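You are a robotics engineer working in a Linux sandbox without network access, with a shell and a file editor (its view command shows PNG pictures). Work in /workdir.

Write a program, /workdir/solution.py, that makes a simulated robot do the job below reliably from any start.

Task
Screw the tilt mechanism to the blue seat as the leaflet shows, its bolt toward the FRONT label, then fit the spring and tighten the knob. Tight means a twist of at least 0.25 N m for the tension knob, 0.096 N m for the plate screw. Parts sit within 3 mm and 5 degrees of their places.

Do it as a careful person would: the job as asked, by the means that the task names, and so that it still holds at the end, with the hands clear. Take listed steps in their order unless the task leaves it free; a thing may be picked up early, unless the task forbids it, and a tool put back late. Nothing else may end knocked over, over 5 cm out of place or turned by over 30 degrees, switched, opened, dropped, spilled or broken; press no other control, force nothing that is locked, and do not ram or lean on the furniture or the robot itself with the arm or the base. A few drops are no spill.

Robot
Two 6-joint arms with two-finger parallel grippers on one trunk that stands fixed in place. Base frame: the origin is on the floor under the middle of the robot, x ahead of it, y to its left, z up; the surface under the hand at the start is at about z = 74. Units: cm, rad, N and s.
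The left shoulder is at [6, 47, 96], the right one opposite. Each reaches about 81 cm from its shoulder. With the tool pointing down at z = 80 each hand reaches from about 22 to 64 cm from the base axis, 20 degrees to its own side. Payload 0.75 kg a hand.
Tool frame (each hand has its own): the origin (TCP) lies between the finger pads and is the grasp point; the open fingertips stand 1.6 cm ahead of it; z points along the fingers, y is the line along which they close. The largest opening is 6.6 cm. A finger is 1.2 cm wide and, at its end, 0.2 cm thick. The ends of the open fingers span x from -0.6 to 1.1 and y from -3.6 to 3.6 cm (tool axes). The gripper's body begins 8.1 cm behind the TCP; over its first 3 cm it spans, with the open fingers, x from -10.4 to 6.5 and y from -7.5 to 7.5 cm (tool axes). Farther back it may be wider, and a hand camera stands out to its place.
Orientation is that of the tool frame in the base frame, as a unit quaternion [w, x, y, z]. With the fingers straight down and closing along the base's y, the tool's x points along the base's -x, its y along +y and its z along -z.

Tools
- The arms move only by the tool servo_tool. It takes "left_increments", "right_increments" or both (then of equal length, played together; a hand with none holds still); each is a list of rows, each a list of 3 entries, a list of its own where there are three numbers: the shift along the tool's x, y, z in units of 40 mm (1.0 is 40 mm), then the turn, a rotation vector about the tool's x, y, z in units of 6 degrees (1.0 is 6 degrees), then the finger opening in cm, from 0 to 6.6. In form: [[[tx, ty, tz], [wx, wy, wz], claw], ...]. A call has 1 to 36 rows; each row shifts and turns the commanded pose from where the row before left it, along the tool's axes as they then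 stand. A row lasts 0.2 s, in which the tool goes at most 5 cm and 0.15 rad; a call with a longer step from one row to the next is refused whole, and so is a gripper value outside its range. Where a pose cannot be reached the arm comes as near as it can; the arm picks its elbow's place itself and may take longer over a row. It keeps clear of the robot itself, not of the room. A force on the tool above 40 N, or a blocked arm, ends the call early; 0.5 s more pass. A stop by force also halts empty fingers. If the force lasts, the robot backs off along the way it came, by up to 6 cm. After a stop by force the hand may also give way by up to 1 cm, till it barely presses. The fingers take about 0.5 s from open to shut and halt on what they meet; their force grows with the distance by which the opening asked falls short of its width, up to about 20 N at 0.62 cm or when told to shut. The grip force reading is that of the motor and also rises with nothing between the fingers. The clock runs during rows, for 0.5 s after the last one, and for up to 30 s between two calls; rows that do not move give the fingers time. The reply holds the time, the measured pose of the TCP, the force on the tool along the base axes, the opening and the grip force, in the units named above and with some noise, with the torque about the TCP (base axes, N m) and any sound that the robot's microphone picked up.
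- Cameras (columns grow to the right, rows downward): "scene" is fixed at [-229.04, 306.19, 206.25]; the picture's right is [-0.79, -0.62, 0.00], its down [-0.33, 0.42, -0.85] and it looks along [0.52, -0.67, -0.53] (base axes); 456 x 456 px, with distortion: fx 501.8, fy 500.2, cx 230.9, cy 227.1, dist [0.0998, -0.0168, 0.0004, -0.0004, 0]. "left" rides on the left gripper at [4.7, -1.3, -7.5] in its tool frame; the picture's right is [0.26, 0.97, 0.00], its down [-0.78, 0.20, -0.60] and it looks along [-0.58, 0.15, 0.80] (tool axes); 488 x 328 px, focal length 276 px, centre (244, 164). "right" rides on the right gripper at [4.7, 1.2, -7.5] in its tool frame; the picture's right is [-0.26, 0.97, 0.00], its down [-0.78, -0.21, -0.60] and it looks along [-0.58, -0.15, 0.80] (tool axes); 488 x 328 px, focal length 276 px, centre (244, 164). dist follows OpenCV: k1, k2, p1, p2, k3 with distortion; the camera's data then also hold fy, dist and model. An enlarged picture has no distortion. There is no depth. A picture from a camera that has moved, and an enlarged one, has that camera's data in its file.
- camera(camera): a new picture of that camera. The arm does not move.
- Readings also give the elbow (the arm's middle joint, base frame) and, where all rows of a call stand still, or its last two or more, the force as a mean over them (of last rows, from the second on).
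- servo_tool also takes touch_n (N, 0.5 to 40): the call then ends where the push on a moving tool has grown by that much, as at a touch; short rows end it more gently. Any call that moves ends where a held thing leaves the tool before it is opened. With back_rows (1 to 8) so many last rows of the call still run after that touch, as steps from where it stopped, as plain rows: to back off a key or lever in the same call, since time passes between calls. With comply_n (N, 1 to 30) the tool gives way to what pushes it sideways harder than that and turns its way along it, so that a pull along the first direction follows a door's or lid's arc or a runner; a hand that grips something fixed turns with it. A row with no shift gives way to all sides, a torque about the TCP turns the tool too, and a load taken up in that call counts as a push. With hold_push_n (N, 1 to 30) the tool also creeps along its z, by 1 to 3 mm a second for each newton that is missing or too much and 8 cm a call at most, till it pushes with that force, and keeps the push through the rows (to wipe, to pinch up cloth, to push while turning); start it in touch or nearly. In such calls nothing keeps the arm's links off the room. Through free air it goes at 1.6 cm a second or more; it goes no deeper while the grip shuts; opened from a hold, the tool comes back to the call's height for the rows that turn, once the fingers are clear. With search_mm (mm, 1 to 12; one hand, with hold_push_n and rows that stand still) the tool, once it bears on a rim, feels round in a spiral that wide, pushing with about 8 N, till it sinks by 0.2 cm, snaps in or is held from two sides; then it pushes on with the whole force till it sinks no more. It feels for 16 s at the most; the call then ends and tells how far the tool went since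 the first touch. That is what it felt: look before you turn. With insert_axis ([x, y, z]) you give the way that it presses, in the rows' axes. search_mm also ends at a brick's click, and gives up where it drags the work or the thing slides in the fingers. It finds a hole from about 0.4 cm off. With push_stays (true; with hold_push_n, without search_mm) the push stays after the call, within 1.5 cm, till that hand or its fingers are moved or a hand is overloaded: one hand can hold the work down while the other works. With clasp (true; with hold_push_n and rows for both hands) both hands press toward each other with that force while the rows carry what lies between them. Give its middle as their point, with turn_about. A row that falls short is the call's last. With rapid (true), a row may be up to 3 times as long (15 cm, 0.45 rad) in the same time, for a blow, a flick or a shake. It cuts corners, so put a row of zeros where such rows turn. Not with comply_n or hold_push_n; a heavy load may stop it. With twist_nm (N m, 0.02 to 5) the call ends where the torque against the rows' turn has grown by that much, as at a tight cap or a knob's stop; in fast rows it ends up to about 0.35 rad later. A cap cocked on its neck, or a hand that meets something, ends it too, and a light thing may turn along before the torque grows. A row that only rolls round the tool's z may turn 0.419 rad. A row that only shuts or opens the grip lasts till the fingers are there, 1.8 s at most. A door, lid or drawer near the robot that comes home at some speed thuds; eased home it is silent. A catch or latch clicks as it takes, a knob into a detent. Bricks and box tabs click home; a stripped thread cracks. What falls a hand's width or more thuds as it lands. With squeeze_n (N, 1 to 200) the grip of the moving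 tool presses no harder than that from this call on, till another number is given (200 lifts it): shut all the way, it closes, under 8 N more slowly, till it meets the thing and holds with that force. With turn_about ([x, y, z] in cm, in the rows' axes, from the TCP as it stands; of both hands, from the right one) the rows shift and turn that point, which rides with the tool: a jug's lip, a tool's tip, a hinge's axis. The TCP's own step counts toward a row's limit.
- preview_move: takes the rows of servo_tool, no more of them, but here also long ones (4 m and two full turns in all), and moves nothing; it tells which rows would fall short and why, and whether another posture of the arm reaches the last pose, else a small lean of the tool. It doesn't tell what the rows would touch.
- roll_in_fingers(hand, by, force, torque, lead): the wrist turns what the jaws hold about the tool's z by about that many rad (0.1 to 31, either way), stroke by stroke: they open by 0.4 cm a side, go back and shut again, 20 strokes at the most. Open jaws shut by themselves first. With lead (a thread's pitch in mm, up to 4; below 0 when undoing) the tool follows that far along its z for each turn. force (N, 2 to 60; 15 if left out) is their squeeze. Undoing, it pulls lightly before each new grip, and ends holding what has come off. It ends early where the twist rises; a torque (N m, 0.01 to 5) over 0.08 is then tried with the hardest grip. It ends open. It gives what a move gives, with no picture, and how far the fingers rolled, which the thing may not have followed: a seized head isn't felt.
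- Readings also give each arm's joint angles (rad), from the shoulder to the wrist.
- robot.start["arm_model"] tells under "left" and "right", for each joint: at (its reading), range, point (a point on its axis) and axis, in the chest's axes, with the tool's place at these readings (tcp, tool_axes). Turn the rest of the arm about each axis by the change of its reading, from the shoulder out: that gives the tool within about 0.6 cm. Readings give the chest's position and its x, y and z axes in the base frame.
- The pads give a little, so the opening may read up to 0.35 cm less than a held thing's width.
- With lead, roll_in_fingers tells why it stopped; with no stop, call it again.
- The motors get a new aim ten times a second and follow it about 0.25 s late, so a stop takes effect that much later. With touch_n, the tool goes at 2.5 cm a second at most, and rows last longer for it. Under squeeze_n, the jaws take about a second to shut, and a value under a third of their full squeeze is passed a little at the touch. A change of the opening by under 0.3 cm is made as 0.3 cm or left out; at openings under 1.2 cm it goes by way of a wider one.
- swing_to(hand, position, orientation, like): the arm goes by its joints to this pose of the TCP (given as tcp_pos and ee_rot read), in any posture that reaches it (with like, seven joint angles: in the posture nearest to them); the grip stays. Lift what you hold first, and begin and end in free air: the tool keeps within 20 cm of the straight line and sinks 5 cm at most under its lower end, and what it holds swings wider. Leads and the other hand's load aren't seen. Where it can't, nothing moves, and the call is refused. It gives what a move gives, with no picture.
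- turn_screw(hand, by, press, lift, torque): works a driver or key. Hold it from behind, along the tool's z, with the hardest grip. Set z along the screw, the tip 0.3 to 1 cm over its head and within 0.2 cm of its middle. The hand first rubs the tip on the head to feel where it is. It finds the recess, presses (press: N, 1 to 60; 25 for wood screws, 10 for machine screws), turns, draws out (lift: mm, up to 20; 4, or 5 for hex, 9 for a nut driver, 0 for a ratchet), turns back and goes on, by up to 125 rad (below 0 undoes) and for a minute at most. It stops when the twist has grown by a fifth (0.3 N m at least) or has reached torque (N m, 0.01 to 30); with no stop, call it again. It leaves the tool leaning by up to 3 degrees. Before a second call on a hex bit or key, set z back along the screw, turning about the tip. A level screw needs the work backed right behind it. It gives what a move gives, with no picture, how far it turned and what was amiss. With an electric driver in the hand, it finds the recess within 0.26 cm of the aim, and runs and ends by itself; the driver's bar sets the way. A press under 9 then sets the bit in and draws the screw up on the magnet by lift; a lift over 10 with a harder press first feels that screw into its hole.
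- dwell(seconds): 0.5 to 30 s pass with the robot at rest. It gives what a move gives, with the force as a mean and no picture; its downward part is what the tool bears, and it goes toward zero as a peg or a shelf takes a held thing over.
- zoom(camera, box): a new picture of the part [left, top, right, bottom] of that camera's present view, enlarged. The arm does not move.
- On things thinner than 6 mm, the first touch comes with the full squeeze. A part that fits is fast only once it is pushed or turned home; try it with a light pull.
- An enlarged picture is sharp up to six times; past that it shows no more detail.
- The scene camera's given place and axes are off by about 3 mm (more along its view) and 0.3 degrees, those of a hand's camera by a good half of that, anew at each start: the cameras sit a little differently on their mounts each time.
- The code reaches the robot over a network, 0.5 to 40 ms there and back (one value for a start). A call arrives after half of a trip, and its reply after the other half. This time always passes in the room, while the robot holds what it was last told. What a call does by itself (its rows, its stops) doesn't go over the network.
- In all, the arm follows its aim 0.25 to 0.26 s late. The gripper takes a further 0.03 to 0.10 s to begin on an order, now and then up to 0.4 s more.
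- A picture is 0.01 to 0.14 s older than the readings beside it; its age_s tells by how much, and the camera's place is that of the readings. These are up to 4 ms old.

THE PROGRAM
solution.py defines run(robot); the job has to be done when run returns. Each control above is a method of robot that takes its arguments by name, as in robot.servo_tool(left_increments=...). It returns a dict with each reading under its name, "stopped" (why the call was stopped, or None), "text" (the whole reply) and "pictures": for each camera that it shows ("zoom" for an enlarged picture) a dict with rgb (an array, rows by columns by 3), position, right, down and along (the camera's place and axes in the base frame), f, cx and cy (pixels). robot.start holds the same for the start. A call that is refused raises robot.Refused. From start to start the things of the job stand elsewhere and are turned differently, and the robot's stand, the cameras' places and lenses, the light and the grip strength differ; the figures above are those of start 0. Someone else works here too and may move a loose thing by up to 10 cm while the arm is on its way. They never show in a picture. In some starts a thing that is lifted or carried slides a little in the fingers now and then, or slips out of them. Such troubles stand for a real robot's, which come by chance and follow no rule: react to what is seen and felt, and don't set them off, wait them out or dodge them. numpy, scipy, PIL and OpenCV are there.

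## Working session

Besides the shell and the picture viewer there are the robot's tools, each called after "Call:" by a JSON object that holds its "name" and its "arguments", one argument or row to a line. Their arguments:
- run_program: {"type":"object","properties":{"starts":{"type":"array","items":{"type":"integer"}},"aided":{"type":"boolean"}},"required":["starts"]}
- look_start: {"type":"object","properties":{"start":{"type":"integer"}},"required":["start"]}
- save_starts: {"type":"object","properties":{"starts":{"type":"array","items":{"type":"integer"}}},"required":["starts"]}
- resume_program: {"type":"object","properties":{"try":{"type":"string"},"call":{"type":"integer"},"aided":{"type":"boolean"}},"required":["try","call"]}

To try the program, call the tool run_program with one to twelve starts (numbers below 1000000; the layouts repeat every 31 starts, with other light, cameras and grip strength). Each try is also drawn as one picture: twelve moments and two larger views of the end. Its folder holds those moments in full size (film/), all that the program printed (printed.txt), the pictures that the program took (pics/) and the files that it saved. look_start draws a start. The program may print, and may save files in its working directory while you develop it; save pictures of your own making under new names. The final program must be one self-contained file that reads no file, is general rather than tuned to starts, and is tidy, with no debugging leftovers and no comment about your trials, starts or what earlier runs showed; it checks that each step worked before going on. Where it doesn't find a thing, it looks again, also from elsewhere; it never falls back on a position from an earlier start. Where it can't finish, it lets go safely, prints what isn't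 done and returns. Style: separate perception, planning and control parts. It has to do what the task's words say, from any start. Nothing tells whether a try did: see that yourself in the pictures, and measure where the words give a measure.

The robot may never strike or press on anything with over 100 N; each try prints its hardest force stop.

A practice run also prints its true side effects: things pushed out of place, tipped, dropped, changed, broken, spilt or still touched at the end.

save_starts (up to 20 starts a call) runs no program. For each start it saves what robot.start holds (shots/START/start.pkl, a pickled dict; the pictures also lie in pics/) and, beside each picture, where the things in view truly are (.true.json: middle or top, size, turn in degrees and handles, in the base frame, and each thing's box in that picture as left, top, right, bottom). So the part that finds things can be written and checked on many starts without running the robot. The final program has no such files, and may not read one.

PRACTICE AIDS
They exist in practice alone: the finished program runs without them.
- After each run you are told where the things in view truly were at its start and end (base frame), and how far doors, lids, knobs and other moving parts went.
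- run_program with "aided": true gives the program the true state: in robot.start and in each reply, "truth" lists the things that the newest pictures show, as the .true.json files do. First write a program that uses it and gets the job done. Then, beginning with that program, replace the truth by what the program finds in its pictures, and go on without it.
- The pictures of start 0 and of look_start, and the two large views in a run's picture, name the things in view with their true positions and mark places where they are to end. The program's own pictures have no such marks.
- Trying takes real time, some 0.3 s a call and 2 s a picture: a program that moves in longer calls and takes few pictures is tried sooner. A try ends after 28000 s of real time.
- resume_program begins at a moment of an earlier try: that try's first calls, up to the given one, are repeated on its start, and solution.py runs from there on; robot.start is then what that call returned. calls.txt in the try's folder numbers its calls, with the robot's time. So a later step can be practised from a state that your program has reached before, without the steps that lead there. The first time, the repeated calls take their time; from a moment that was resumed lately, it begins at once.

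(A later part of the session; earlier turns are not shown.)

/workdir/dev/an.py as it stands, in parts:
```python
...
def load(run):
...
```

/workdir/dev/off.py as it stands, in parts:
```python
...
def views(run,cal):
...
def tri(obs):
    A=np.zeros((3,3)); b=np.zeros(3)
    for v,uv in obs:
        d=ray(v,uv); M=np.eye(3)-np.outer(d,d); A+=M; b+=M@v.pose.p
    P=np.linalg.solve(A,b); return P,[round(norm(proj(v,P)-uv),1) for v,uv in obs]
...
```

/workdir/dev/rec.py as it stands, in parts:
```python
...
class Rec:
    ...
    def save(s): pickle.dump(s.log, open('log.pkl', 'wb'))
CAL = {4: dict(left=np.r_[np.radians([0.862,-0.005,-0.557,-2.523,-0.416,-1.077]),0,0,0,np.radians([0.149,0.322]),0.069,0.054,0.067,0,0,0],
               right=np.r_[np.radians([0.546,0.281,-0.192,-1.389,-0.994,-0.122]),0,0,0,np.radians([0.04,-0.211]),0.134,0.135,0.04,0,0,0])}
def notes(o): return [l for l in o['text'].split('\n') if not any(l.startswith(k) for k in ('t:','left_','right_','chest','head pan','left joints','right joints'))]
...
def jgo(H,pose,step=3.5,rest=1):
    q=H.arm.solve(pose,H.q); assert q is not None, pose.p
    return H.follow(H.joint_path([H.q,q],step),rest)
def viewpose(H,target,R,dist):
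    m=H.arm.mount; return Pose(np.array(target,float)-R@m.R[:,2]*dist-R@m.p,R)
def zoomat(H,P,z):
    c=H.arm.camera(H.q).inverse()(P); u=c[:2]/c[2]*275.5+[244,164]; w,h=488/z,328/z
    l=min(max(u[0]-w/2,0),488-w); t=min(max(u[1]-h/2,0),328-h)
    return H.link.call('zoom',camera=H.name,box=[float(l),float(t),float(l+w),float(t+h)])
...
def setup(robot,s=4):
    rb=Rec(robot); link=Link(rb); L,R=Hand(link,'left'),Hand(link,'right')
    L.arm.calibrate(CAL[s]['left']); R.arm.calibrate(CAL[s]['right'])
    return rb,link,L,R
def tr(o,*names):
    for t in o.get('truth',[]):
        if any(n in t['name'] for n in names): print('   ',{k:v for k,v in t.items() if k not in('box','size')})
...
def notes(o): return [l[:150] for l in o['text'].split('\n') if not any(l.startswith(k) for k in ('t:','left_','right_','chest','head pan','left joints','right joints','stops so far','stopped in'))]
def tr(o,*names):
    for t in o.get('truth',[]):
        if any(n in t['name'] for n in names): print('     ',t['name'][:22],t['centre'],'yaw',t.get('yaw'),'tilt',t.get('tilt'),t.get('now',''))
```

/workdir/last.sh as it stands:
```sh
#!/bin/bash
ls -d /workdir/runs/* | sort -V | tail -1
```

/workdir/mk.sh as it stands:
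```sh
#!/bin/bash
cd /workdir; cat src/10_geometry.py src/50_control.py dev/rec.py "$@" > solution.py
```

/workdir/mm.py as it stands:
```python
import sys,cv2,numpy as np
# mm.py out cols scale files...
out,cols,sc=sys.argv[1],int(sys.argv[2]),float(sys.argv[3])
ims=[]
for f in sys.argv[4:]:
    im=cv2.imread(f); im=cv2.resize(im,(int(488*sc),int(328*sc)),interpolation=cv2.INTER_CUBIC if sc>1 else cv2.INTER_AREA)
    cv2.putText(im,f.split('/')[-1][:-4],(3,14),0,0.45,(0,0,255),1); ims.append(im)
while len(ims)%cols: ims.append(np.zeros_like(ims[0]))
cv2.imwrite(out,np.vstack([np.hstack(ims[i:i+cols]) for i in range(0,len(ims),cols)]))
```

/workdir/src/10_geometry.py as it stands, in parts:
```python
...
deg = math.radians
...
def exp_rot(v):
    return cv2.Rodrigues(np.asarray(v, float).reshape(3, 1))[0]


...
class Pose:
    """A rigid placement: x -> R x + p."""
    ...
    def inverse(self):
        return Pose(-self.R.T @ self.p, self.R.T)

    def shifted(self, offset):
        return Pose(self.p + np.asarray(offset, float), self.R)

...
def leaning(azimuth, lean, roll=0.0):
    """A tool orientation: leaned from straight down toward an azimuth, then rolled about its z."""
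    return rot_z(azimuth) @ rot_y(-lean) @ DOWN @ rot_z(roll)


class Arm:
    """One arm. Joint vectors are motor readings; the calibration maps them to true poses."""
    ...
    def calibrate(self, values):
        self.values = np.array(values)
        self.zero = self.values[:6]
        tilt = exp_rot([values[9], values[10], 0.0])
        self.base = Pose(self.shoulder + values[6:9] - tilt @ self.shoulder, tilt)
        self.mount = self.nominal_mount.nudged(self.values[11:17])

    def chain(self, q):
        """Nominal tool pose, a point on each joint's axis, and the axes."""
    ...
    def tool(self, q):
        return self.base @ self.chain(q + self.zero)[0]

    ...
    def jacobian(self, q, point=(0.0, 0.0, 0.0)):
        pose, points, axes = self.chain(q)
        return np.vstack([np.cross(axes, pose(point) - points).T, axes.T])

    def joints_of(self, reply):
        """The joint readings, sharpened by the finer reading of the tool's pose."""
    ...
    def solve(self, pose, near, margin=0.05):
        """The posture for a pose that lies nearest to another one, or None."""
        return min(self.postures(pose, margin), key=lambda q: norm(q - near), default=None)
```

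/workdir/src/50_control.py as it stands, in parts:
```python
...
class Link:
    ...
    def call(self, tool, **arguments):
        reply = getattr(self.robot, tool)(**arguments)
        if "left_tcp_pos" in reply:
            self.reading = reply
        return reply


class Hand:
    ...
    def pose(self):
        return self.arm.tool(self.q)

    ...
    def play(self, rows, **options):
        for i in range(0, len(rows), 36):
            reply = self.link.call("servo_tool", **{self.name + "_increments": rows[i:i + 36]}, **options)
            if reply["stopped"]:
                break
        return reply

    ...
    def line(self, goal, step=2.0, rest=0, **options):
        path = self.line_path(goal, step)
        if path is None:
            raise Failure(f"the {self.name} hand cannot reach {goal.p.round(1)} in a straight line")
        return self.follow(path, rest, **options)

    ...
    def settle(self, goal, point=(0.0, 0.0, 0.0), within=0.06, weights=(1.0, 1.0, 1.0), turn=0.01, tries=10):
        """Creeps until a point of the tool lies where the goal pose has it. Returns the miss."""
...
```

View /workdir/m1.png

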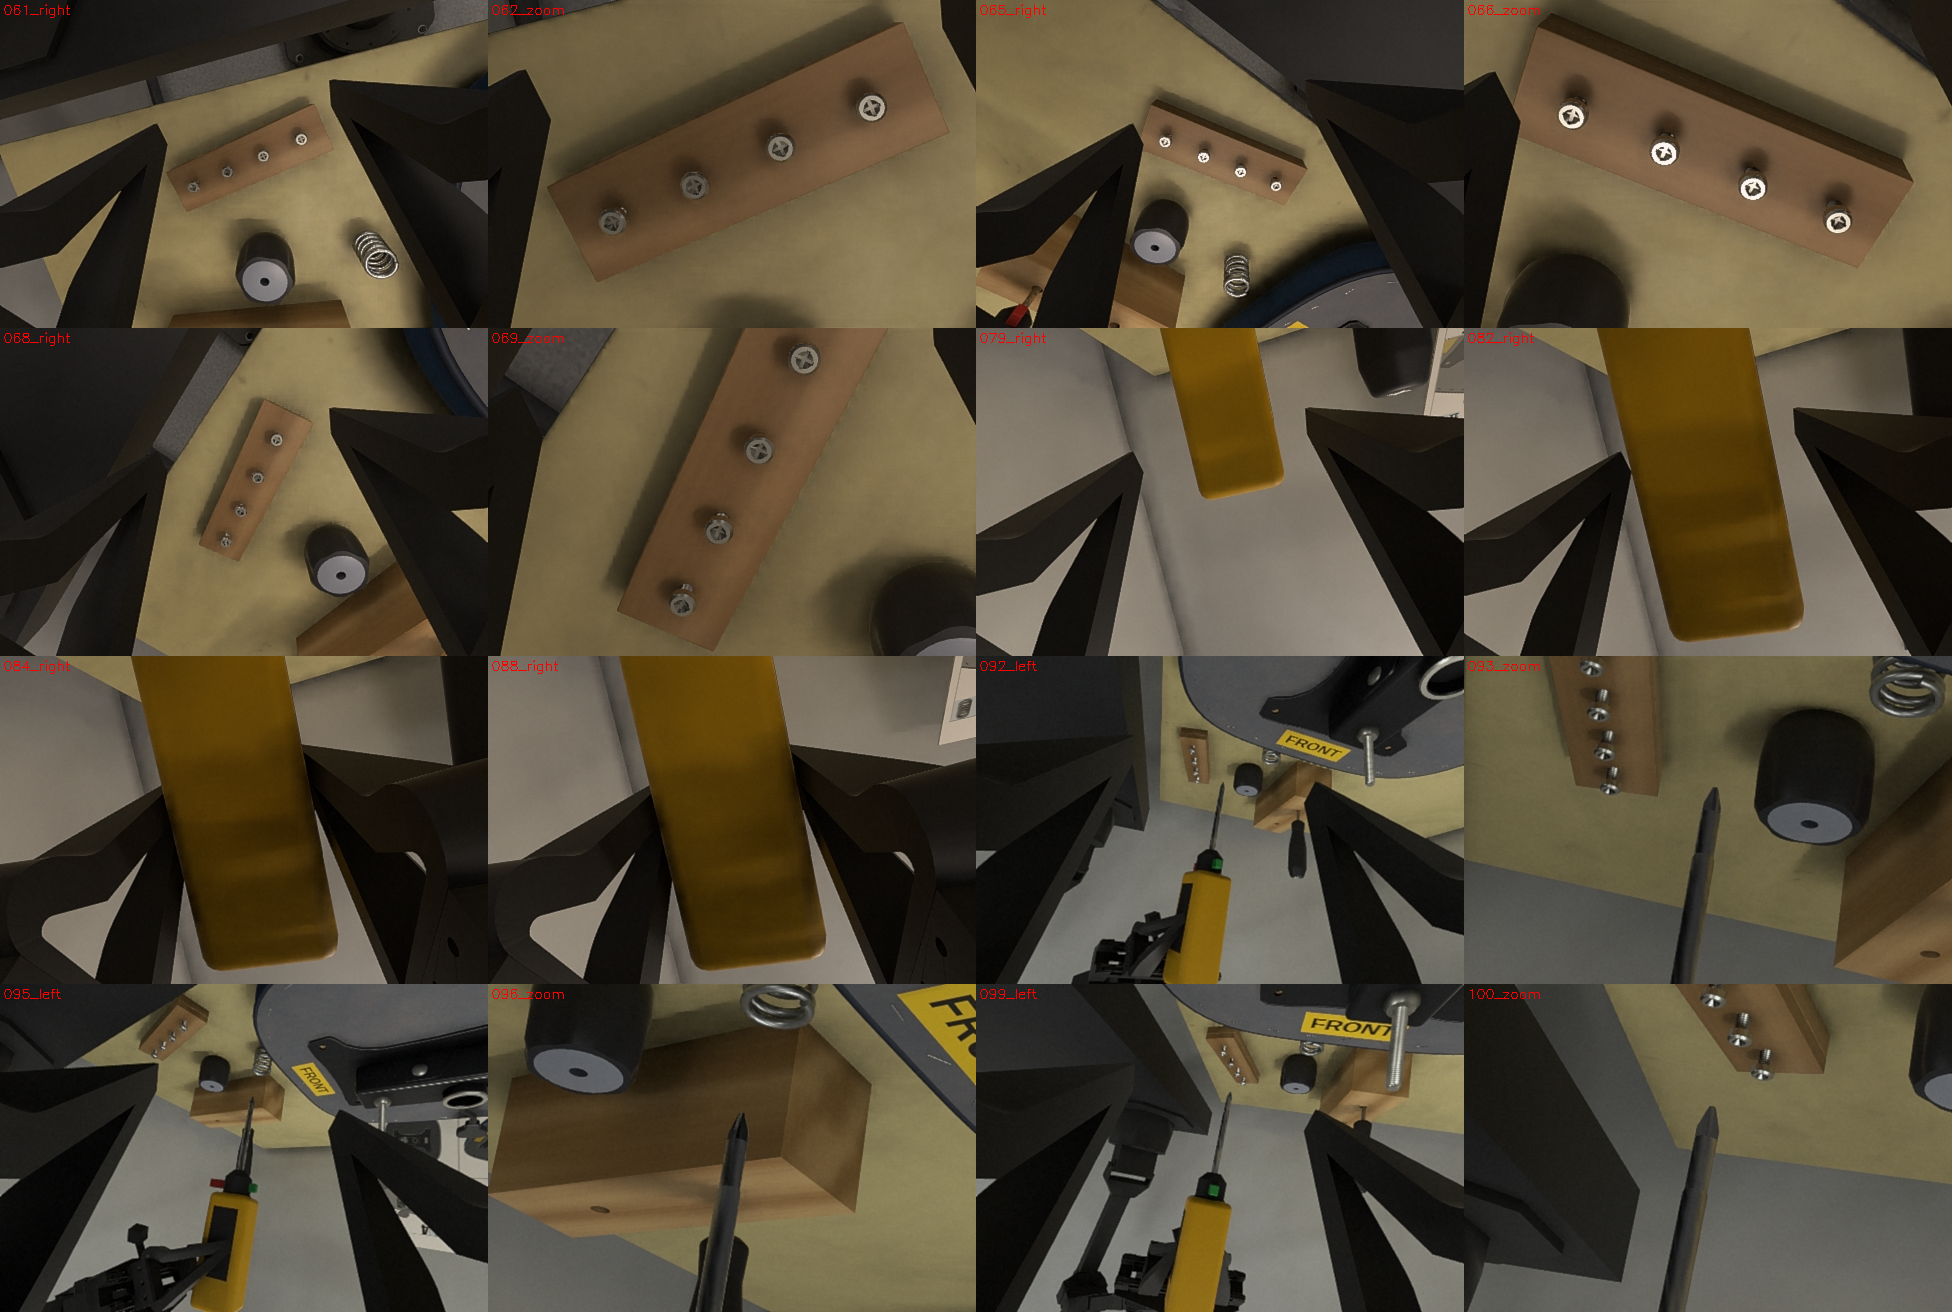

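```bash
cd /workdir && cat > t6.py <<'EOF'
exec(open('dev/off.py').read())
W,L=views('runs/016_start8',CAL[8]); K=sorted(W); W=[W[k] for k in K]
def m(x,y):
    i=x//488+4*(y//328); return (W[i],np.array([x%488+.5,y%328+.5]))
pts=dict(s0=[m(611,222),m(1573,115),m(682,602)],s1=[m(693,185),m(1664,152),m(719,531)],s2=[m(780,147),m(1753,187),m(759,450)],s3=[m(872,107),m(1838,221),m(804,359)],
 tip=[m(1715,788),m(742,1113),m(1711,1107)], step=[m(1704,858),m(730,1190),m(1697,1187)], neck=[m(1211,852),m(242,1172),m(1215,1175)])
P={}
for k,o in pts.items(): P[k],e=tri(o); print(k,P[k],e)
last=[o for n,kw,o in L if 'left_tcp_pos' in o][-1]
A=Arm('right',L[0][2]); A.calibrate(CAL[8]['right']); T=A.tool(A.joints_of(last)); print(T.p)
for k in ('tip','step','neck'): print(k,T.inverse()(P[k]))
EOF
python t6.py
```

```text
s0 [ 28.135 -38.559  77.041] [1.6, 0.7, 1.1]
s1 [ 27.421 -35.152  77.059] [1.3, 0.2, 1.1]
s2 [ 26.68  -31.721  77.072] [0.6, 0.3, 0.9]
s3 [ 25.95  -28.289  77.076] [0.6, 0.3, 0.8]
tip [ 30.242 -17.888  86.867] [2.1, 0.7, 1.9]
step [ 30.286 -17.931  89.14 ] [2.9, 1.5, 4.9]
neck [ 30.324 -17.812  95.651] [0.9, 0.6, 0.6]
[ 30.134 -18.173 103.809]
tip [14.444  0.149  8.858]
step [12.499  0.073  7.684]
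neck [6.825 0.018 4.488]
```

```bash
cd /workdir && cat >> dev/rec.py <<'EOF'
def tipgo(H,tip,P,az,lean=60):
    R=leaning(deg(az),deg(lean)); return Pose(np.array(P)-R@tip,R)
def sayt(rb,H,tip,tag=''):
    o=H.link.reading; P=H.pose
    print('#%d'%(len(rb.log)-1),'t%.1f'%o['t'],tag,'tip',P(tip).round(2),'F',o.get(H.name+'_mean force',o[H.name+'_force']),'T',o[H.name+'_torque'],'gap',H.gap,o['stopped'] or '',notes(o) or '')
EOF
cat > dev/e10.py <<'EOF'
def run(robot):
    rb,link,L,R=setup(robot,8); R.opening=0
    tip=np.array([14.444,0.149,8.858]); s=np.array([25.95,-28.29,77.2])
    def look():
        o=zoomat(L,s+[0,0,1],6); tr(o,'plate screw','shaft','screw block')
    try:
        jgo(L,viewpose(L,s,leaning(deg(-80),deg(20)),42))
        jgo(R,tipgo(R,tip,s+[0,0,4],80)); sayt(rb,R,tip); print(R.q)
        g=tipgo(R,tip,s+[0,0,0.7],80); R.line(g,0.7); sayt(rb,R,tip)
        print(R.settle(g,tip,within=0.06,weights=(1,1,0.3),turn=0.02)); sayt(rb,R,tip); look()
        o=link.call('turn_screw',hand='right',by=1.0,press=5,lift=15,torque=0.1); print(o['text']); sayt(rb,R,tip); look()
    finally:
        rb.save()
EOF
./mk.sh dev/e10.py
```

```text
(no output)
```

Call:
{"name": "resume_program", "arguments": {
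  "try": "runs/016_start8",
  "call": 82,
  "aided": true
}}

```text
start 8: the program ran to its end; ended at 161 s after 16 calls; force stops 0; side effects: ty drivers power is still touched; picture: runs/017_start8/film.png
truly, at the start (base frame, cm): blue typist seat middle [41.3, -1.5, 76.9], turned -93.0 degrees; tilt mechanism middle [46.1, 38.0, 78.9], turned -72.0 degrees; tension spring middle [37.7, -23.9, 76.0], turned -92.0 degrees; tension knob middle [37.1, -34.1, 76.4], turned 41.0 degrees; electric cross screwdriver middle [46.6, -41.3, 89.9], turned -93.0 degrees; way bar (green end pushed in: it drives in; red: o middle [46.1, -41.2, 84.8], slid to 0.5 (shut -0.5, open 0.5); cross screwdriver middle [47.0, -32.9, 84.1], turned -93.0 degrees; tool block middle [46.9, -37.0, 77.5], turned -93.0 degrees; screw block middle [26.6, -33.6, 75.0], turned -78.0 degrees; leaflet middle [77.0, 3.8, 87.3], turned -94.0 degrees
truly, at the end (base frame, cm): blue typist seat middle [41.3, -1.5, 76.9], turned -93.0 degrees; tilt mechanism middle [46.7, -1.9, 84.7], turned -93.0 degrees; tension spring middle [37.7, -23.9, 76.0], turned -92.0 degrees; tension knob middle [37.1, -34.1, 76.4], turned 41.0 degrees; plate screw middle [25.6, -28.4, 76.2], turned -78.0 degrees; plate screw middle [26.3, -31.8, 76.2], turned -78.0 degrees; plate screw middle [27.0, -35.2, 76.2], turned -78.0 degrees; plate screw middle [27.7, -38.6, 76.2], turned -78.0 degrees; electric cross screwdriver middle [26.9, -32.9, 92.3], turned -3.0 degrees; way bar (green end pushed in: it drives in; red: o middle [26.5, -32.4, 87.3], slid to 0.5 (shut -0.5, open 0.5); electric cross screwdriver shaft middle [26.2, -30.9, 82.1], turned to -182.2 degrees (shut 0.0, open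 360.0); screw block middle [26.6, -33.5, 75.0], turned -78.0 degrees; cross screwdriver middle [47.1, -32.7, 84.1], turned -98.0 degrees; tool block middle [46.7, -37.1, 77.5], turned -93.0 degrees
truly, parts that move: way bar (green end pushed in: it drives in; red: o slides from -5 (shut) to 5 (open) mm: 5 at the start, 5 to 5 on the way, 5 at the end; electric cross screwdriver shaft turns from 0 (shut) to 360 (open) degrees: 0 at the start, -182.2 to 0 on the way, -182.2 at the end
#2 t113.1  tip [ 26.07 -28.06  81.84] F [2.5, -0.3, -3.0] T [-0.14, -0.04, -0.07] gap 4.16  
[ 0.08  -0.459  2.627 -1.911 -1.068  1.101]
#3 t114.8  tip [ 25.85 -28.21  77.68] F [0.6, 0.6, -1.3] T [0.0, 0.06, 0.12] gap 4.16  
0.04786493416770502
#13 t124.1  tip [ 25.98 -28.26  77.96] F [1.3, -0.9, -3.8] T [0.03, 0.03, -0.02] gap 4.16  
      plate screw [25.6, -28.4, 76.2] yaw -78.0 tilt 0 
      plate screw [26.3, -31.8, 76.2] yaw -78.0 tilt 0 
      plate screw [27.0, -35.3, 76.2] yaw -78.0 tilt 0 
      plate screw [27.7, -38.7, 76.2] yaw -78.0 tilt 0 
      electric cross screwdr [25.6, -28.4, 82.8] yaw None tilt None -0.7
      screw block [26.6, -33.6, 75.0] yaw -78.0 tilt 0 
t: 161.4
left_tcp_pos: [16.01, -1.91, 95.66]
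left_ee_rot: [0.132, 0.661, 0.731, -0.106]
left_force: [0.3, -1.1, -0.6]
left_mean force: [0.08, -0.77, -0.22]
left_torque: [0.02, 0.0, 0.06]
left_finger_gap: 6.59
left_gripper_force: 0.0
left_joint angles: [1.363, 0.297, 0.0, 1.559, 0.021, 0.948, -0.117]
left_elbow: [8.98, 32.8, 122.9]
right_tcp_pos: [27.48, -33.34, 93.72]
right_ee_rot: [0.382, -0.559, 0.62, 0.397]
right_force: [1.2, 0.6, -5.7]
right_mean force: [0.42, 0.65, -5.63]
right_torque: [-0.08, -0.03, -0.08]
right_finger_gap: 4.16
right_gripper_force: 22.1
right_joint angles: [-0.222, -0.052, 0.0, 2.59, -1.955, -1.342, 0.679]
right_elbow: [10.29, -48.0, 126.31]
chest position: [-0.01, -0.01, 96.0]
chest axes: [[1.0, 0.0, 0.0], [0.0, 1.0, 0.0], [0.0, 0.0, 1.0]]
head pan, tilt: [0.185, 1.026]
turned: 0.0
#15 t161.4  tip [ 26.26 -30.18  77.57] F [0.42, 0.65, -5.63] T [-0.08, -0.03, -0.08] gap 4.16  ['turned: 0.0']
      plate screw [25.6, -28.4, 76.2] yaw -78.0 tilt 0 
      plate screw [26.3, -31.8, 76.2] yaw -78.0 tilt 0 
      plate screw [27.0, -35.2, 76.2] yaw -78.0 tilt 0 
      plate screw [27.7, -38.6, 76.2] yaw -78.0 tilt 0 
      electric cross screwdr [26.2, -30.9, 82.1] yaw None tilt None -182.2
      screw block [26.6, -33.5, 75.0] yaw -78.0 tilt 0
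```

```bash
cd /workdir && cat > dev/e10.py <<'EOF'
def run(robot):
    rb,link,L,R=setup(robot,8); R.opening=0
    tip=np.array([14.444,0.149,8.858]); s=np.array([25.95,-28.29,77.2])
    def look():
        o=zoomat(L,s+[0,0,1],6); tr({'truth':[t for t in o['truth'] if t['centre'][1]>-30]},'plate screw','shaft')
    try:
        for k in range(10):
            d=R.pose.R.T@[0,0,-0.25]
            R.play([[(d/4).tolist(),[0,0,0],0]]+[[[0,0,0],[0,0,0],0]]*3); sayt(rb,R,tip); look()
        for k in range(3):
            d=R.pose.R.T@[0,0,0.5]
            R.play([[(d/4).tolist(),[0,0,0],0]]*4+[[[0,0,0],[0,0,0],0]]*3); sayt(rb,R,tip); look()
    finally:
        rb.save()
EOF
./mk.sh dev/e10.py
```

```text
(no output)
```

Call:
{"name": "resume_program", "arguments": {
  "try": "runs/017_start8",
  "call": 96,
  "aided": true
}}

```text
start 8: the program ran to its end; ended at 143 s after 26 calls; force stops 0; side effects: ty drivers power is still touched; picture: runs/018_start8/film.png
truly, at the start (base frame, cm): blue typist seat middle [41.3, -1.5, 76.9], turned -93.0 degrees; tilt mechanism middle [46.1, 38.0, 78.9], turned -72.0 degrees; tension spring middle [37.7, -23.9, 76.0], turned -92.0 degrees; tension knob middle [37.1, -34.1, 76.4], turned 41.0 degrees; electric cross screwdriver middle [46.6, -41.3, 89.9], turned -93.0 degrees; way bar (green end pushed in: it drives in; red: o middle [46.1, -41.2, 84.8], slid to 0.5 (shut -0.5, open 0.5); cross screwdriver middle [47.0, -32.9, 84.1], turned -93.0 degrees; tool block middle [46.9, -37.0, 77.5], turned -93.0 degrees; screw block middle [26.6, -33.6, 75.0], turned -78.0 degrees; leaflet middle [77.0, 3.8, 87.3], turned -94.0 degrees
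truly, at the end (base frame, cm): blue typist seat middle [41.3, -1.5, 76.9], turned -93.0 degrees; tilt mechanism middle [46.7, -1.9, 84.7], turned -93.0 degrees; tension spring middle [37.7, -23.9, 76.0], turned -92.0 degrees; tension knob middle [37.1, -34.1, 76.4], turned 41.0 degrees; plate screw middle [24.9, -28.8, 76.2], turned 175.0 degrees; plate screw middle [25.8, -32.2, 76.2], turned -76.0 degrees; plate screw middle [26.6, -35.6, 76.2], turned -76.0 degrees; plate screw middle [27.4, -39.0, 76.2], turned -76.0 degrees; electric cross screwdriver middle [24.9, -28.6, 96.1], turned -10.0 degrees; way bar (green end pushed in: it drives in; red: o middle [24.7, -29.3, 91.1], slid to 0.5 (shut -0.5, open 0.5); electric cross screwdriver shaft middle [24.6, -28.9, 85.8], turned to -3415.8 degrees (shut 0.0, open 360.0); screw block middle [26.2, -33.9, 75.0], turned -76.0 degrees; cross screwdriver middle [47.1, -32.7, 84.1], turned -98.0 degrees; tool block middle [46.7, -37.1, 77.5], turned -93.0 degrees
truly, parts that move: way bar (green end pushed in: it drives in; red: o slides from -5 (shut) to 5 (open) mm: 5 at the start, 5 to 5 on the way, 5 at the end; electric cross screwdriver shaft turns from 0 (shut) to 360 (open) degrees: -0.7 at the start, -3415.8 to -0.7 on the way, -3415.8 at the end
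, 82.4] yaw None tilt None -0.7
#5 t128.1  tip [ 25.86 -28.26  77.39] F [-0.25, -0.32, -1.66] T [0.01, 0.05, 0.06] gap 4.16  
      plate screw [25.6, -28.4, 76.2] yaw -78.0 tilt 0 
      electric cross screwdr [25.4, -28.4, 82.2] yaw None tilt None -0.7
#7 t129.4  tip [ 26.   -28.26  77.12] F [0.33, -0.58, -1.6] T [0.01, 0.0, 0.14] gap 4.16  
      plate screw [25.6, -28.4, 76.2] yaw -78.0 tilt 0 
      electric cross screwdr [25.6, -28.4, 82.0] yaw None tilt None -0.8
#9 t130.8  tip [ 26.04 -28.12  77.03] F [0.03, -1.27, 2.5] T [-0.17, 0.06, 0.07] gap 4.16  
      plate screw [25.6, -28.3, 76.2] yaw -77.0 tilt 5 
      electric cross screwdr [25.6, -28.3, 81.9] yaw None tilt None -0.9
#11 t132.1  tip [ 26.2  -28.03  76.95] F [-0.57, -0.52, 5.13] T [-0.22, 0.04, 0.04] gap 4.16  
      plate screw [25.6, -28.3, 76.2] yaw -125.0 tilt 8 
      electric cross screwdr [25.7, -28.4, 81.8] yaw None tilt None -122.2
#13 t133.4  tip [ 26.14 -27.73  76.91] F [-0.13, 0.41, 7.55] T [0.05, 0.17, 0.02] gap 4.16  
      plate screw [25.6, -28.4, 76.2] yaw -125.0 tilt 0 
      electric cross screwdr [25.6, -28.4, 81.8] yaw None tilt None -483.6
#15 t134.8  tip [ 26.24 -27.51  76.9 ] F [-1.73, 0.35, 12.93] T [0.01, 0.29, 0.03] gap 4.16  
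      plate screw [25.6, -28.4, 76.2] yaw 5.0 tilt 1 
      electric cross screwdr [25.7, -28.3, 81.8] yaw None tilt None -1073.3
#17 t136.1  tip [ 26.33 -27.25  76.87] F [-1.3, 0.38, 15.85] T [-0.3, 0.18, 0.07] gap 4.18  
      plate screw [25.6, -28.4, 76.2] yaw -31.0 tilt 1 
      electric cross screwdr [25.7, -28.3, 81.8] yaw None tilt None -1826.1
#19 t137.4  tip [ 26.44 -27.09  76.86] F [-1.76, 1.09, 18.7] T [0.19, 0.34, 0.04] gap 4.16  
      plate screw [25.7, -28.4, 76.2] yaw 25.0 tilt 1 
      electric cross screwdr [25.8, -28.3, 81.8] yaw None tilt None -2858.3
#21 t139.3  tip [ 25.28 -28.23  76.98] F [0.39, 0.46, -5.6] T [0.03, -0.01, -0.04] gap 4.16  
      plate screw [24.9, -28.8, 76.2] yaw 175.0 tilt 9 
      electric cross screwdr [24.9, -28.8, 81.9] yaw None tilt None -3415.8
#23 t141.3  tip [ 25.15 -28.33  78.93] F [0.29, 0.68, -5.63] T [-0.02, -0.04, -0.1] gap 4.16  
      plate screw [24.9, -28.8, 76.2] yaw 175.0 tilt 9 
      electric cross screwdr [24.8, -28.9, 83.8] yaw None tilt None -3415.8
#25 t143.2  tip [ 24.99 -28.39  80.84] F [0.52, 0.35, -5.66] T [0.0, -0.04, -0.08] gap 4.16  
      plate screw [24.9, -28.8, 76.2] yaw 175.0 tilt 9 
      electric cross screwdr [24.6, -28.9, 85.8] yaw None tilt None -3415.8
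```

```bash
cd /workdir && R=$(./last.sh); cat $R/printed.txt | cut -c1-200; P=$R/pics; python mm.py m1.png 4 0.9 $(ls $P/*.png | tail -13)
```

```text
#1 t125.4  tip [ 26.03 -28.25  77.93] F [0.29, -0.38, -1.83] T [0.05, 0.01, 0.06] gap 4.16  
      plate screw [25.6, -28.4, 76.2] yaw -78.0 tilt 0 
      electric cross screwdr [25.6, -28.4, 82.8] yaw None tilt None -0.7
#3 t126.7  tip [ 25.85 -28.23  77.59] F [-0.32, 0.0, -1.84] T [0.05, 0.04, 0.02] gap 4.16  
      plate screw [25.6, -28.4, 76.2] yaw -78.0 tilt 0 
      electric cross screwdr [25.4, -28.4, 82.4] yaw None tilt None -0.7
#5 t128.1  tip [ 25.86 -28.26  77.39] F [-0.25, -0.32, -1.66] T [0.01, 0.05, 0.06] gap 4.16  
      plate screw [25.6, -28.4, 76.2] yaw -78.0 tilt 0 
      electric cross screwdr [25.4, -28.4, 82.2] yaw None tilt None -0.7
#7 t129.4  tip [ 26.   -28.26  77.12] F [0.33, -0.58, -1.6] T [0.01, 0.0, 0.14] gap 4.16  
      plate screw [25.6, -28.4, 76.2] yaw -78.0 tilt 0 
      electric cross screwdr [25.6, -28.4, 82.0] yaw None tilt None -0.8
#9 t130.8  tip [ 26.04 -28.12  77.03] F [0.03, -1.27, 2.5] T [-0.17, 0.06, 0.07] gap 4.16  
      plate screw [25.6, -28.3, 76.2] yaw -77.0 tilt 5 
      electric cross screwdr [25.6, -28.3, 81.9] yaw None tilt None -0.9
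#11 t132.1  tip [ 26.2  -28.03  76.95] F [-0.57, -0.52, 5.13] T [-0.22, 0.04, 0.04] gap 4.16  
      plate screw [25.6, -28.3, 76.2] yaw -125.0 tilt 8 
      electric cross screwdr [25.7, -28.4, 81.8] yaw None tilt None -122.2
#13 t133.4  tip [ 26.14 -27.73  76.91] F [-0.13, 0.41, 7.55] T [0.05, 0.17, 0.02] gap 4.16  
      plate screw [25.6, -28.4, 76.2] yaw -125.0 tilt 0 
      electric cross screwdr [25.6, -28.4, 81.8] yaw None tilt None -483.6
#15 t134.8  tip [ 26.24 -27.51  76.9 ] F [-1.73, 0.35, 12.93] T [0.01, 0.29, 0.03] gap 4.16  
      plate screw [25.6, -28.4, 76.2] yaw 5.0 tilt 1 
      electric cross screwdr [25.7, -28.3, 81.8] yaw None tilt None -1073.3
#17 t136.1  tip [ 26.33 -27.25  76.87] F [-1.3, 0.38, 15.85] T [-0.3, 0.18, 0.07] gap 4.18  
      plate screw [25.6, -28.4, 76.2] yaw -31.0 tilt 1 
      electric cross screwdr [25.7, -28.3, 81.8] yaw None tilt None -1826.1
#19 t137.4  tip [ 26.44 -27.09  76.86] F [-1.76, 1.09, 18.7] T [0.19, 0.34, 0.04] gap 4.16  
      plate screw [25.7, -28.4, 76.2] yaw 25.0 tilt 1 
      electric cross screwdr [25.8, -28.3, 81.8] yaw None tilt None -2858.3
#21 t139.3  tip [ 25.28 -28.23  76.98] F [0.39, 0.46, -5.6] T [0.03, -0.01, -0.04] gap 4.16  
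      plate screw [24.9, -28.8, 76.2] yaw 175.0 tilt 9 
      electric cross screwdr [24.9, -28.8, 81.9] yaw None tilt None -3415.8
#23 t141.3  tip [ 25.15 -28.33  78.93] F [0.29, 0.68, -5.63] T [-0.02, -0.04, -0.1] gap 4.16  
      plate screw [24.9, -28.8, 76.2] yaw 175.0 tilt 9 
      electric cross screwdr [24.8, -28.9, 83.8] yaw None tilt None -3415.8
#25 t143.2  tip [ 24.99 -28.39  80.84] F [0.52, 0.35, -5.66] T [0.0, -0.04, -0.08] gap 4.16  
      plate screw [24.9, -28.8, 76.2] yaw 175.0 tilt 9 
      electric cross screwdr [24.6, -28.9, 85.8] yaw None tilt None -3415.8
```

View /workdir/m1.png

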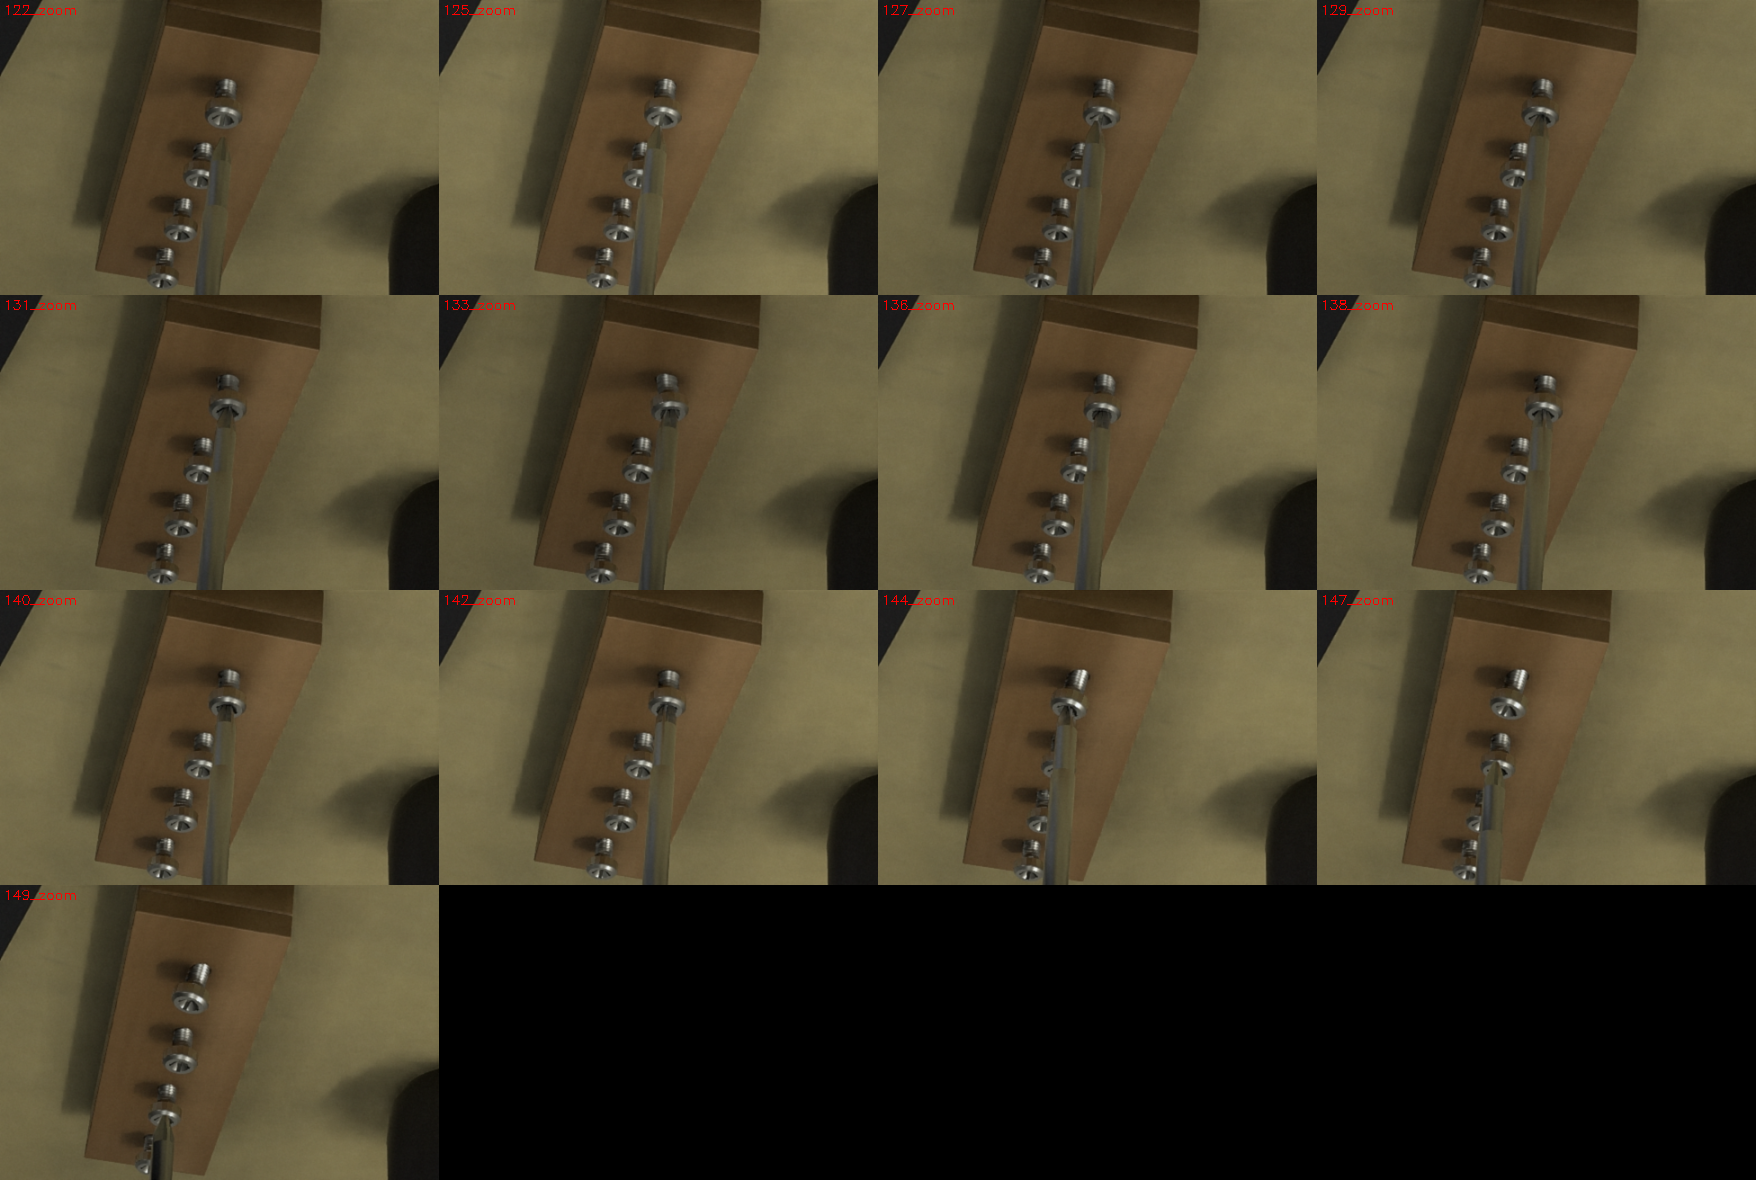

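```bash
cd /workdir && cat > t7.py <<'EOF'
exec(open('dev/off.py').read())
def seq(runs,h):
    L=[]
    for r,n in runs:
        l=pickle.load(open(r+'/log.pkl','rb')); L+= l[(1 if L else 0):(n+1 if n else None)]
    A=Arm(h,L[0][2]); q=A.joints_of(L[0][2]); C=A.chain(q)[0]; out=[]
    for n,kw,o in L[1:]:
        if n!='servo_tool': continue
        for row in kw.get(h+'_increments',[]): C=C@Pose(np.array(row[0])*4,exp_rot(np.array(row[1])*deg(6)))
        q=A.joints_of(o)
        if o['stopped']: C=A.chain(q)[0]
        qc=A.solve(C,q,-0.1); J=A.jacobian(q); J[:3]/=100
        w=np.r_[o.get(h+'_mean force',o[h+'_force']),o[h+'_torque']]
        out.append(np.r_[qc-q,-J.T@w,q,(h+'_increments' in kw)])
    return np.array(out)
if __name__=='__main__':
  for runs,h in [([('runs/014_start8',0)],'left'),([('runs/014_start4',0)],'left'),([('runs/015_start8',47),('runs/016_start8',0),('runs/017_start8',14),('runs/018_start8',0)],'right')]:
    D=seq(runs,h); D=D[D[:,-1]>0]
    for j in range(6):
        a=np.polyfit(D[:,j],D[:,6+j],1); print(h,j,'kp %.1f off %.3f'%tuple(a),'rms tau %.3f'%np.std(D[:,6+j]-np.polyval(a,D[:,j])),'range %.3f'%np.ptp(D[:,6+j]))
  for d in D[-30:]: print((d[:6]*1000).round(1),d[6:12].round(2))
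EOF
python t7.py
```

```text
left 0 kp 19.6 off 0.080 rms tau 0.218 range 1.026
left 1 kp 92.7 off -0.477 rms tau 1.434 range 6.644
left 2 kp 120.6 off -0.300 rms tau 0.669 range 4.309
left 3 kp 19.9 off 0.630 rms tau 0.188 range 0.872
left 4 kp 11.3 off 0.238 rms tau 0.510 range 2.324
left 5 kp 2.1 off -0.056 rms tau 0.036 range 0.182
left 0 kp 19.5 off 0.105 rms tau 0.221 range 1.143
left 1 kp 97.1 off -0.468 rms tau 1.222 range 6.366
left 2 kp 115.2 off -0.099 rms tau 0.697 range 3.835
left 3 kp 19.2 off 0.565 rms tau 0.199 range 0.991
left 4 kp 35.7 off 0.314 rms tau 0.636 range 3.376
left 5 kp 2.8 off -0.060 rms tau 0.049 range 0.277
right 0 kp 17.5 off 0.089 rms tau 0.258 range 1.176
right 1 kp 109.8 off 0.568 rms tau 0.652 range 6.197
right 2 kp 123.3 off -0.477 rms tau 0.789 range 5.457
right 3 kp 21.7 off 0.012 rms tau 0.398 range 2.503
right 4 kp 96.5 off 0.238 rms tau 0.514 range 3.791
right 5 kp 1.6 off -0.023 rms tau 0.065 range 0.376
[-10.3   2.9  -3.7 -23.6   1.2  12.5] [ 0.38  0.3  -0.49 -0.13 -0.04 -0.01]
[-4.9  0.8 -0.6 -2.9  4.5  3.3] [ 0.01  0.1  -0.54 -0.07  0.06  0.  ]
[ -7.  -24.6  -3.2 -20.8   0.7  14.9] [-0.17 -2.42 -1.55 -0.14  0.73 -0.02]
[ -0.6 -21.  -16.3  26.    7.4 -27. ] [-0.1  -1.99 -1.86 -0.18  0.1   0.04]
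[  3.6 -23.1  -2.8  -8.5  -5.1  17.6] [-0.08 -1.11 -0.53  0.05 -0.13 -0.05]
[ -7.8 -11.    6.5  11.9  -8.7  -1.2] [ 0.58 -0.68 -0.19  0.29 -0.8   0.02]
[-10.4   3.5   7.4   6.5  -7.9   0.5] [-0.13 -0.33 -0.18  0.13 -0.07  0.01]
[ -7.6 -16.2   5.5   1.7  -8.3   7.6] [ 0.32 -0.84 -0.38  0.12 -0.77 -0.04]
[ -0.  -12.8   5.2   3.8  -6.9   7.6] [ 0.28 -1.07 -0.63  0.28 -0.83 -0.02]
[  1.2 -11.5   5.9   4.3  -6.6   8.2] [ 0.57 -1.04 -0.51  0.35 -0.95  0.02]
[ -0.3 -11.5   5.4   4.1  -6.3   6.7] [ 0.26 -0.98 -0.77  0.36 -0.64 -0.03]
[ -3.7 -11.4   5.5   3.8  -6.   -0.5] [ 0.24 -0.64 -0.44  0.24 -0.49 -0.01]
[ -3.8 -11.8   5.5   9.6  -2.5  -1.5] [ 0.01 -0.86 -0.99  0.39 -0.32 -0.04]
[ -3.7 -11.8   5.5   9.5  -6.4   6.9] [ 0.43 -0.73 -0.26  0.24 -0.61  0.01]
[ -1.5 -11.3   5.2  -0.8  -8.3  11.6] [-0.1  -0.52 -0.74  0.25 -0.17 -0.03]
[ -0.4 -11.1   4.4  -4.9  -8.4  11.9] [ 0.13 -0.86 -0.78  0.28 -0.48 -0.04]
[ -0.6 -11.2   4.4  -6.7  -8.5  13. ] [ 0.44 -0.83 -0.62  0.3  -0.64 -0.04]
[-3.7  0.8  5.4 -0.3 -7.4  7.1] [ 0.07 -0.4  -0.4   0.2  -0.19  0.01]
[-2.7 -3.8  5.   0.9 -4.1  5.5] [-0.08 -0.44 -0.6   0.22 -0.09 -0.03]
[-3.7 -2.5  8.5  7.9 -2.6 -0.1] [-0.04 -0.41 -0.56  0.26 -0.11 -0.01]
[-3.7 -5.   9.   2.4 -6.3  2. ] [ 0.04 -0.34 -0.31  0.26 -0.17  0.07]
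[-4.1 -0.8  7.8 -2.6 -3.4  1.9] [ 0.19  0.47  0.51 -0.06  0.09  0.01]
[-4.4  3.   9.5 -4.5 -1.1  3.8] [-0.04  1.04  0.99 -0.29  0.48  0.02]
[ -7.9   5.1  11.  -14.    1.1 -10.2] [-0.13  1.48  1.64 -0.83  1.01 -0.14]
[ -9.2   7.1  14.3 -18.1   6.5 -14.6] [-0.42  2.51  2.28 -1.17  1.87 -0.23]
[-11.7   9.3  16.1 -25.9  10.7 -17.5] [-0.39  3.26  3.18 -1.28  1.96 -0.07]
[-13.   13.9  18.3 -28.4  14.9 -21.2] [-0.59  3.78  3.6  -1.87  2.84 -0.3 ]
[ -4.5 -20.8  -5.7  -5.8  -9.3  14.5] [ 0.02 -1.17 -1.23  0.49 -0.62 -0.02]
[ -2.2 -16.3  -7.8  -0.2 -10.   10.3] [ 0.02 -1.16 -1.38  0.57 -0.59 -0.02]
[ -0.3 -13.1 -11.4   1.8  -9.7   9.7] [ 0.11 -1.17 -1.45  0.63 -0.55 -0.01]
```

```bash
cd /workdir && cat > dev/e11.py <<'EOF'
def run(robot):
    rb,link,L,R=setup(robot,8); R.opening=0; L.opening=0
    out=[]
    try:
        for p,az,lean in [([45,36,74],-15,35),([45,36,74],-95,35),([62,40,74],-70,35),([30,32,74],20,20)]:
            Rg=leaning(deg(az),deg(lean)); g=Pose(np.array(p)-1.7*Rg[:,2]+[0,0,0.4],Rg)
            jgo(L,g.shifted([0,0,12])); L.line(g.shifted([0,0,1.0]),1.5)
            q0=L.q; C=L.arm.chain(q0)[0]; out.append([])
            for s in [-0.15]*26+[0.15]*26:
                d=C.R.T@[0,0,s]; C=C.shifted([0,0,s])
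                o=L.play([[(d/4).tolist(),[0,0,0],0]]+[[[0,0,0],[0,0,0],0]]*4)
                q=L.q; J=L.arm.jacobian(q); J[:3]/=100
                out[-1].append(np.r_[L.arm.solve(C,q,-0.1)-L.arm.solve(L.arm.chain(q)[0],q,-0.1),-J.T@np.r_[o['left_mean force'],o['left_torque']],q,o['left_mean force'],L.pose.p])
                if o['stopped']: print('stop'); break
            L.line(L.pose.shifted([0,0,12]))
    finally:
        rb.save(); pickle.dump(out,open('out.pkl','wb'))
EOF
./mk.sh dev/e11.py
cat > dev/plot.py <<'EOF'
import cv2,numpy as np
def panel(series,title='',w=460,h=330):
    im=np.full((h,w,3),255,'u1'); X=np.concatenate([s[0] for s in series]); Y=np.concatenate([s[1] for s in series])
    x0,x1,y0,y1=X.min(),X.max()+1e-9,Y.min(),Y.max()+1e-9
    f=lambda x,y:(int(40+(x-x0)/(x1-x0)*(w-50)),int(h-25-(y-y0)/(y1-y0)*(h-45)))
    cols=[(0,0,255),(0,150,0),(255,0,0),(200,0,200),(0,150,200),(80,80,80)]
    if y0<0<y1: cv2.line(im,f(x0,0),f(x1,0),(200,200,200))
    if x0<0<x1: cv2.line(im,f(0,y0),f(0,y1),(200,200,200))
    for k,s in enumerate(series):
        P=[f(a,b) for a,b in zip(s[0],s[1])]
        for a,b in zip(P,P[1:]):
            if len(s)<3: cv2.line(im,a,b,cols[k%6],1,cv2.LINE_AA)
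        for a in P: cv2.circle(im,a,2,cols[k%6],-1)
    for t,p in [('%.3g'%x0,(40,h-8)),('%.3g'%x1,(w-50,h-8)),('%.3g'%y0,(0,h-25)),('%.3g'%y1,(0,25)),(title,(150,14))]: cv2.putText(im,t,p,0,0.42,(0,0,0),1,cv2.LINE_AA)
    return im
def sheet(panels,cols,name):
    while len(panels)%cols: panels.append(np.zeros_like(panels[0]))
    cv2.imwrite(name,np.vstack([np.hstack(panels[i:i+cols]) for i in range(0,len(panels),cols)]))
EOF
```

```text
(no output)
```

Call:
{"name": "resume_program", "arguments": {
  "try": "runs/016_start8",
  "call": 82,
  "aided": true
}}

```text
start 8: the program crashed; ended at 111 s after 1 calls; force stops 0; side effects: ty drivers power is still touched; picture: runs/019_start8/film.png
truly, at the start (base frame, cm): blue typist seat middle [41.3, -1.5, 76.9], turned -93.0 degrees; tilt mechanism middle [46.1, 38.0, 78.9], turned -72.0 degrees; tension spring middle [37.7, -23.9, 76.0], turned -92.0 degrees; tension knob middle [37.1, -34.1, 76.4], turned 41.0 degrees; electric cross screwdriver middle [46.6, -41.3, 89.9], turned -93.0 degrees; way bar (green end pushed in: it drives in; red: o middle [46.1, -41.2, 84.8], slid to 0.5 (shut -0.5, open 0.5); cross screwdriver middle [47.0, -32.9, 84.1], turned -93.0 degrees; tool block middle [46.9, -37.0, 77.5], turned -93.0 degrees; screw block middle [26.6, -33.6, 75.0], turned -78.0 degrees; leaflet middle [77.0, 3.8, 87.3], turned -94.0 degrees
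truly, at the end (base frame, cm): blue typist seat middle [41.3, -1.5, 76.9], turned -93.0 degrees; tilt mechanism middle [46.7, -1.9, 84.7], turned -93.0 degrees; tension spring middle [37.7, -23.9, 76.0], turned -92.0 degrees; tension knob middle [37.1, -34.1, 76.4], turned 41.0 degrees; plate screw middle [25.6, -28.4, 76.2], turned -78.0 degrees; plate screw middle [26.3, -31.8, 76.2], turned -78.0 degrees; plate screw middle [27.0, -35.3, 76.2], turned -78.0 degrees; plate screw middle [27.7, -38.7, 76.2], turned -78.0 degrees; electric cross screwdriver middle [29.7, -18.2, 102.1], turned -20.0 degrees; way bar (green end pushed in: it drives in; red: o middle [29.6, -18.6, 97.0], slid to 0.5 (shut -0.5, open 0.5); electric cross screwdriver shaft middle [29.8, -18.1, 91.7], turned to -0.7 degrees (shut 0.0, open 360.0); cross screwdriver middle [47.1, -32.7, 84.1], turned -98.0 degrees; screw block middle [26.6, -33.6, 75.0], turned -78.0 degrees; tool block middle [46.7, -37.1, 77.5], turned -93.0 degrees
truly, parts that move: way bar (green end pushed in: it drives in; red: o slides from -5 (shut) to 5 (open) mm: 5 at the start, 5 to 5 on the way, 5 at the end; electric cross screwdriver shaft turns from 0 (shut) to 360 (open) degrees: -0.7 at the start, -0.7 to -0.7 on the way, -0.7 at the end
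Traceback (most recent call last):
  File "solution.py", line 399, in run
    jgo(L,g.shifted([0,0,12])); L.line(g.shifted([0,0,1.0]),1.5)
                                ~~~~~~^^^^^^^^^^^^^^^^^^^^^^^^^^
  File "solution.py", line 284, in line
    raise Failure(f"the {self.name} hand cannot reach {goal.p.round(1)} in a straight line")
<run_path>.Failure: the left hand cannot reach [44.1 36.3 76.8] in a straight line
```

```bash
cd /workdir && python - <<EOF
import pickle,numpy as np
from dev.plot import *
O=[np.array(o) for o in pickle.load(open('$(./last.sh)/out.pkl','rb'))]
P=[panel([(o[:,j]*1000,o[:,6+j]) for o in O],'joint %d tau vs u'%j) for j in range(6)]
P.append(panel([(np.arange(len(o)),o[:,20]) for o in O],'Fz'))
P.append(panel([(np.arange(len(o)),o[:,23]) for o in O],'z'))
sheet(P,4,'m1.png')
EOF
```

```text
Traceback (most recent call last):
  File "<stdin>", line 4, in <module>
  File "/workdir/dev/plot.py", line 3, in panel
    im=np.full((h,w,3),255,'u1'); X=np.concatenate([s[0] for s in series]); Y=np.concatenate([s[1] for s in series])
                                    ~~~~~~~~~~~~~~^^^^^^^^^^^^^^^^^^^^^^^^
ValueError: need at least one array to concatenate
```

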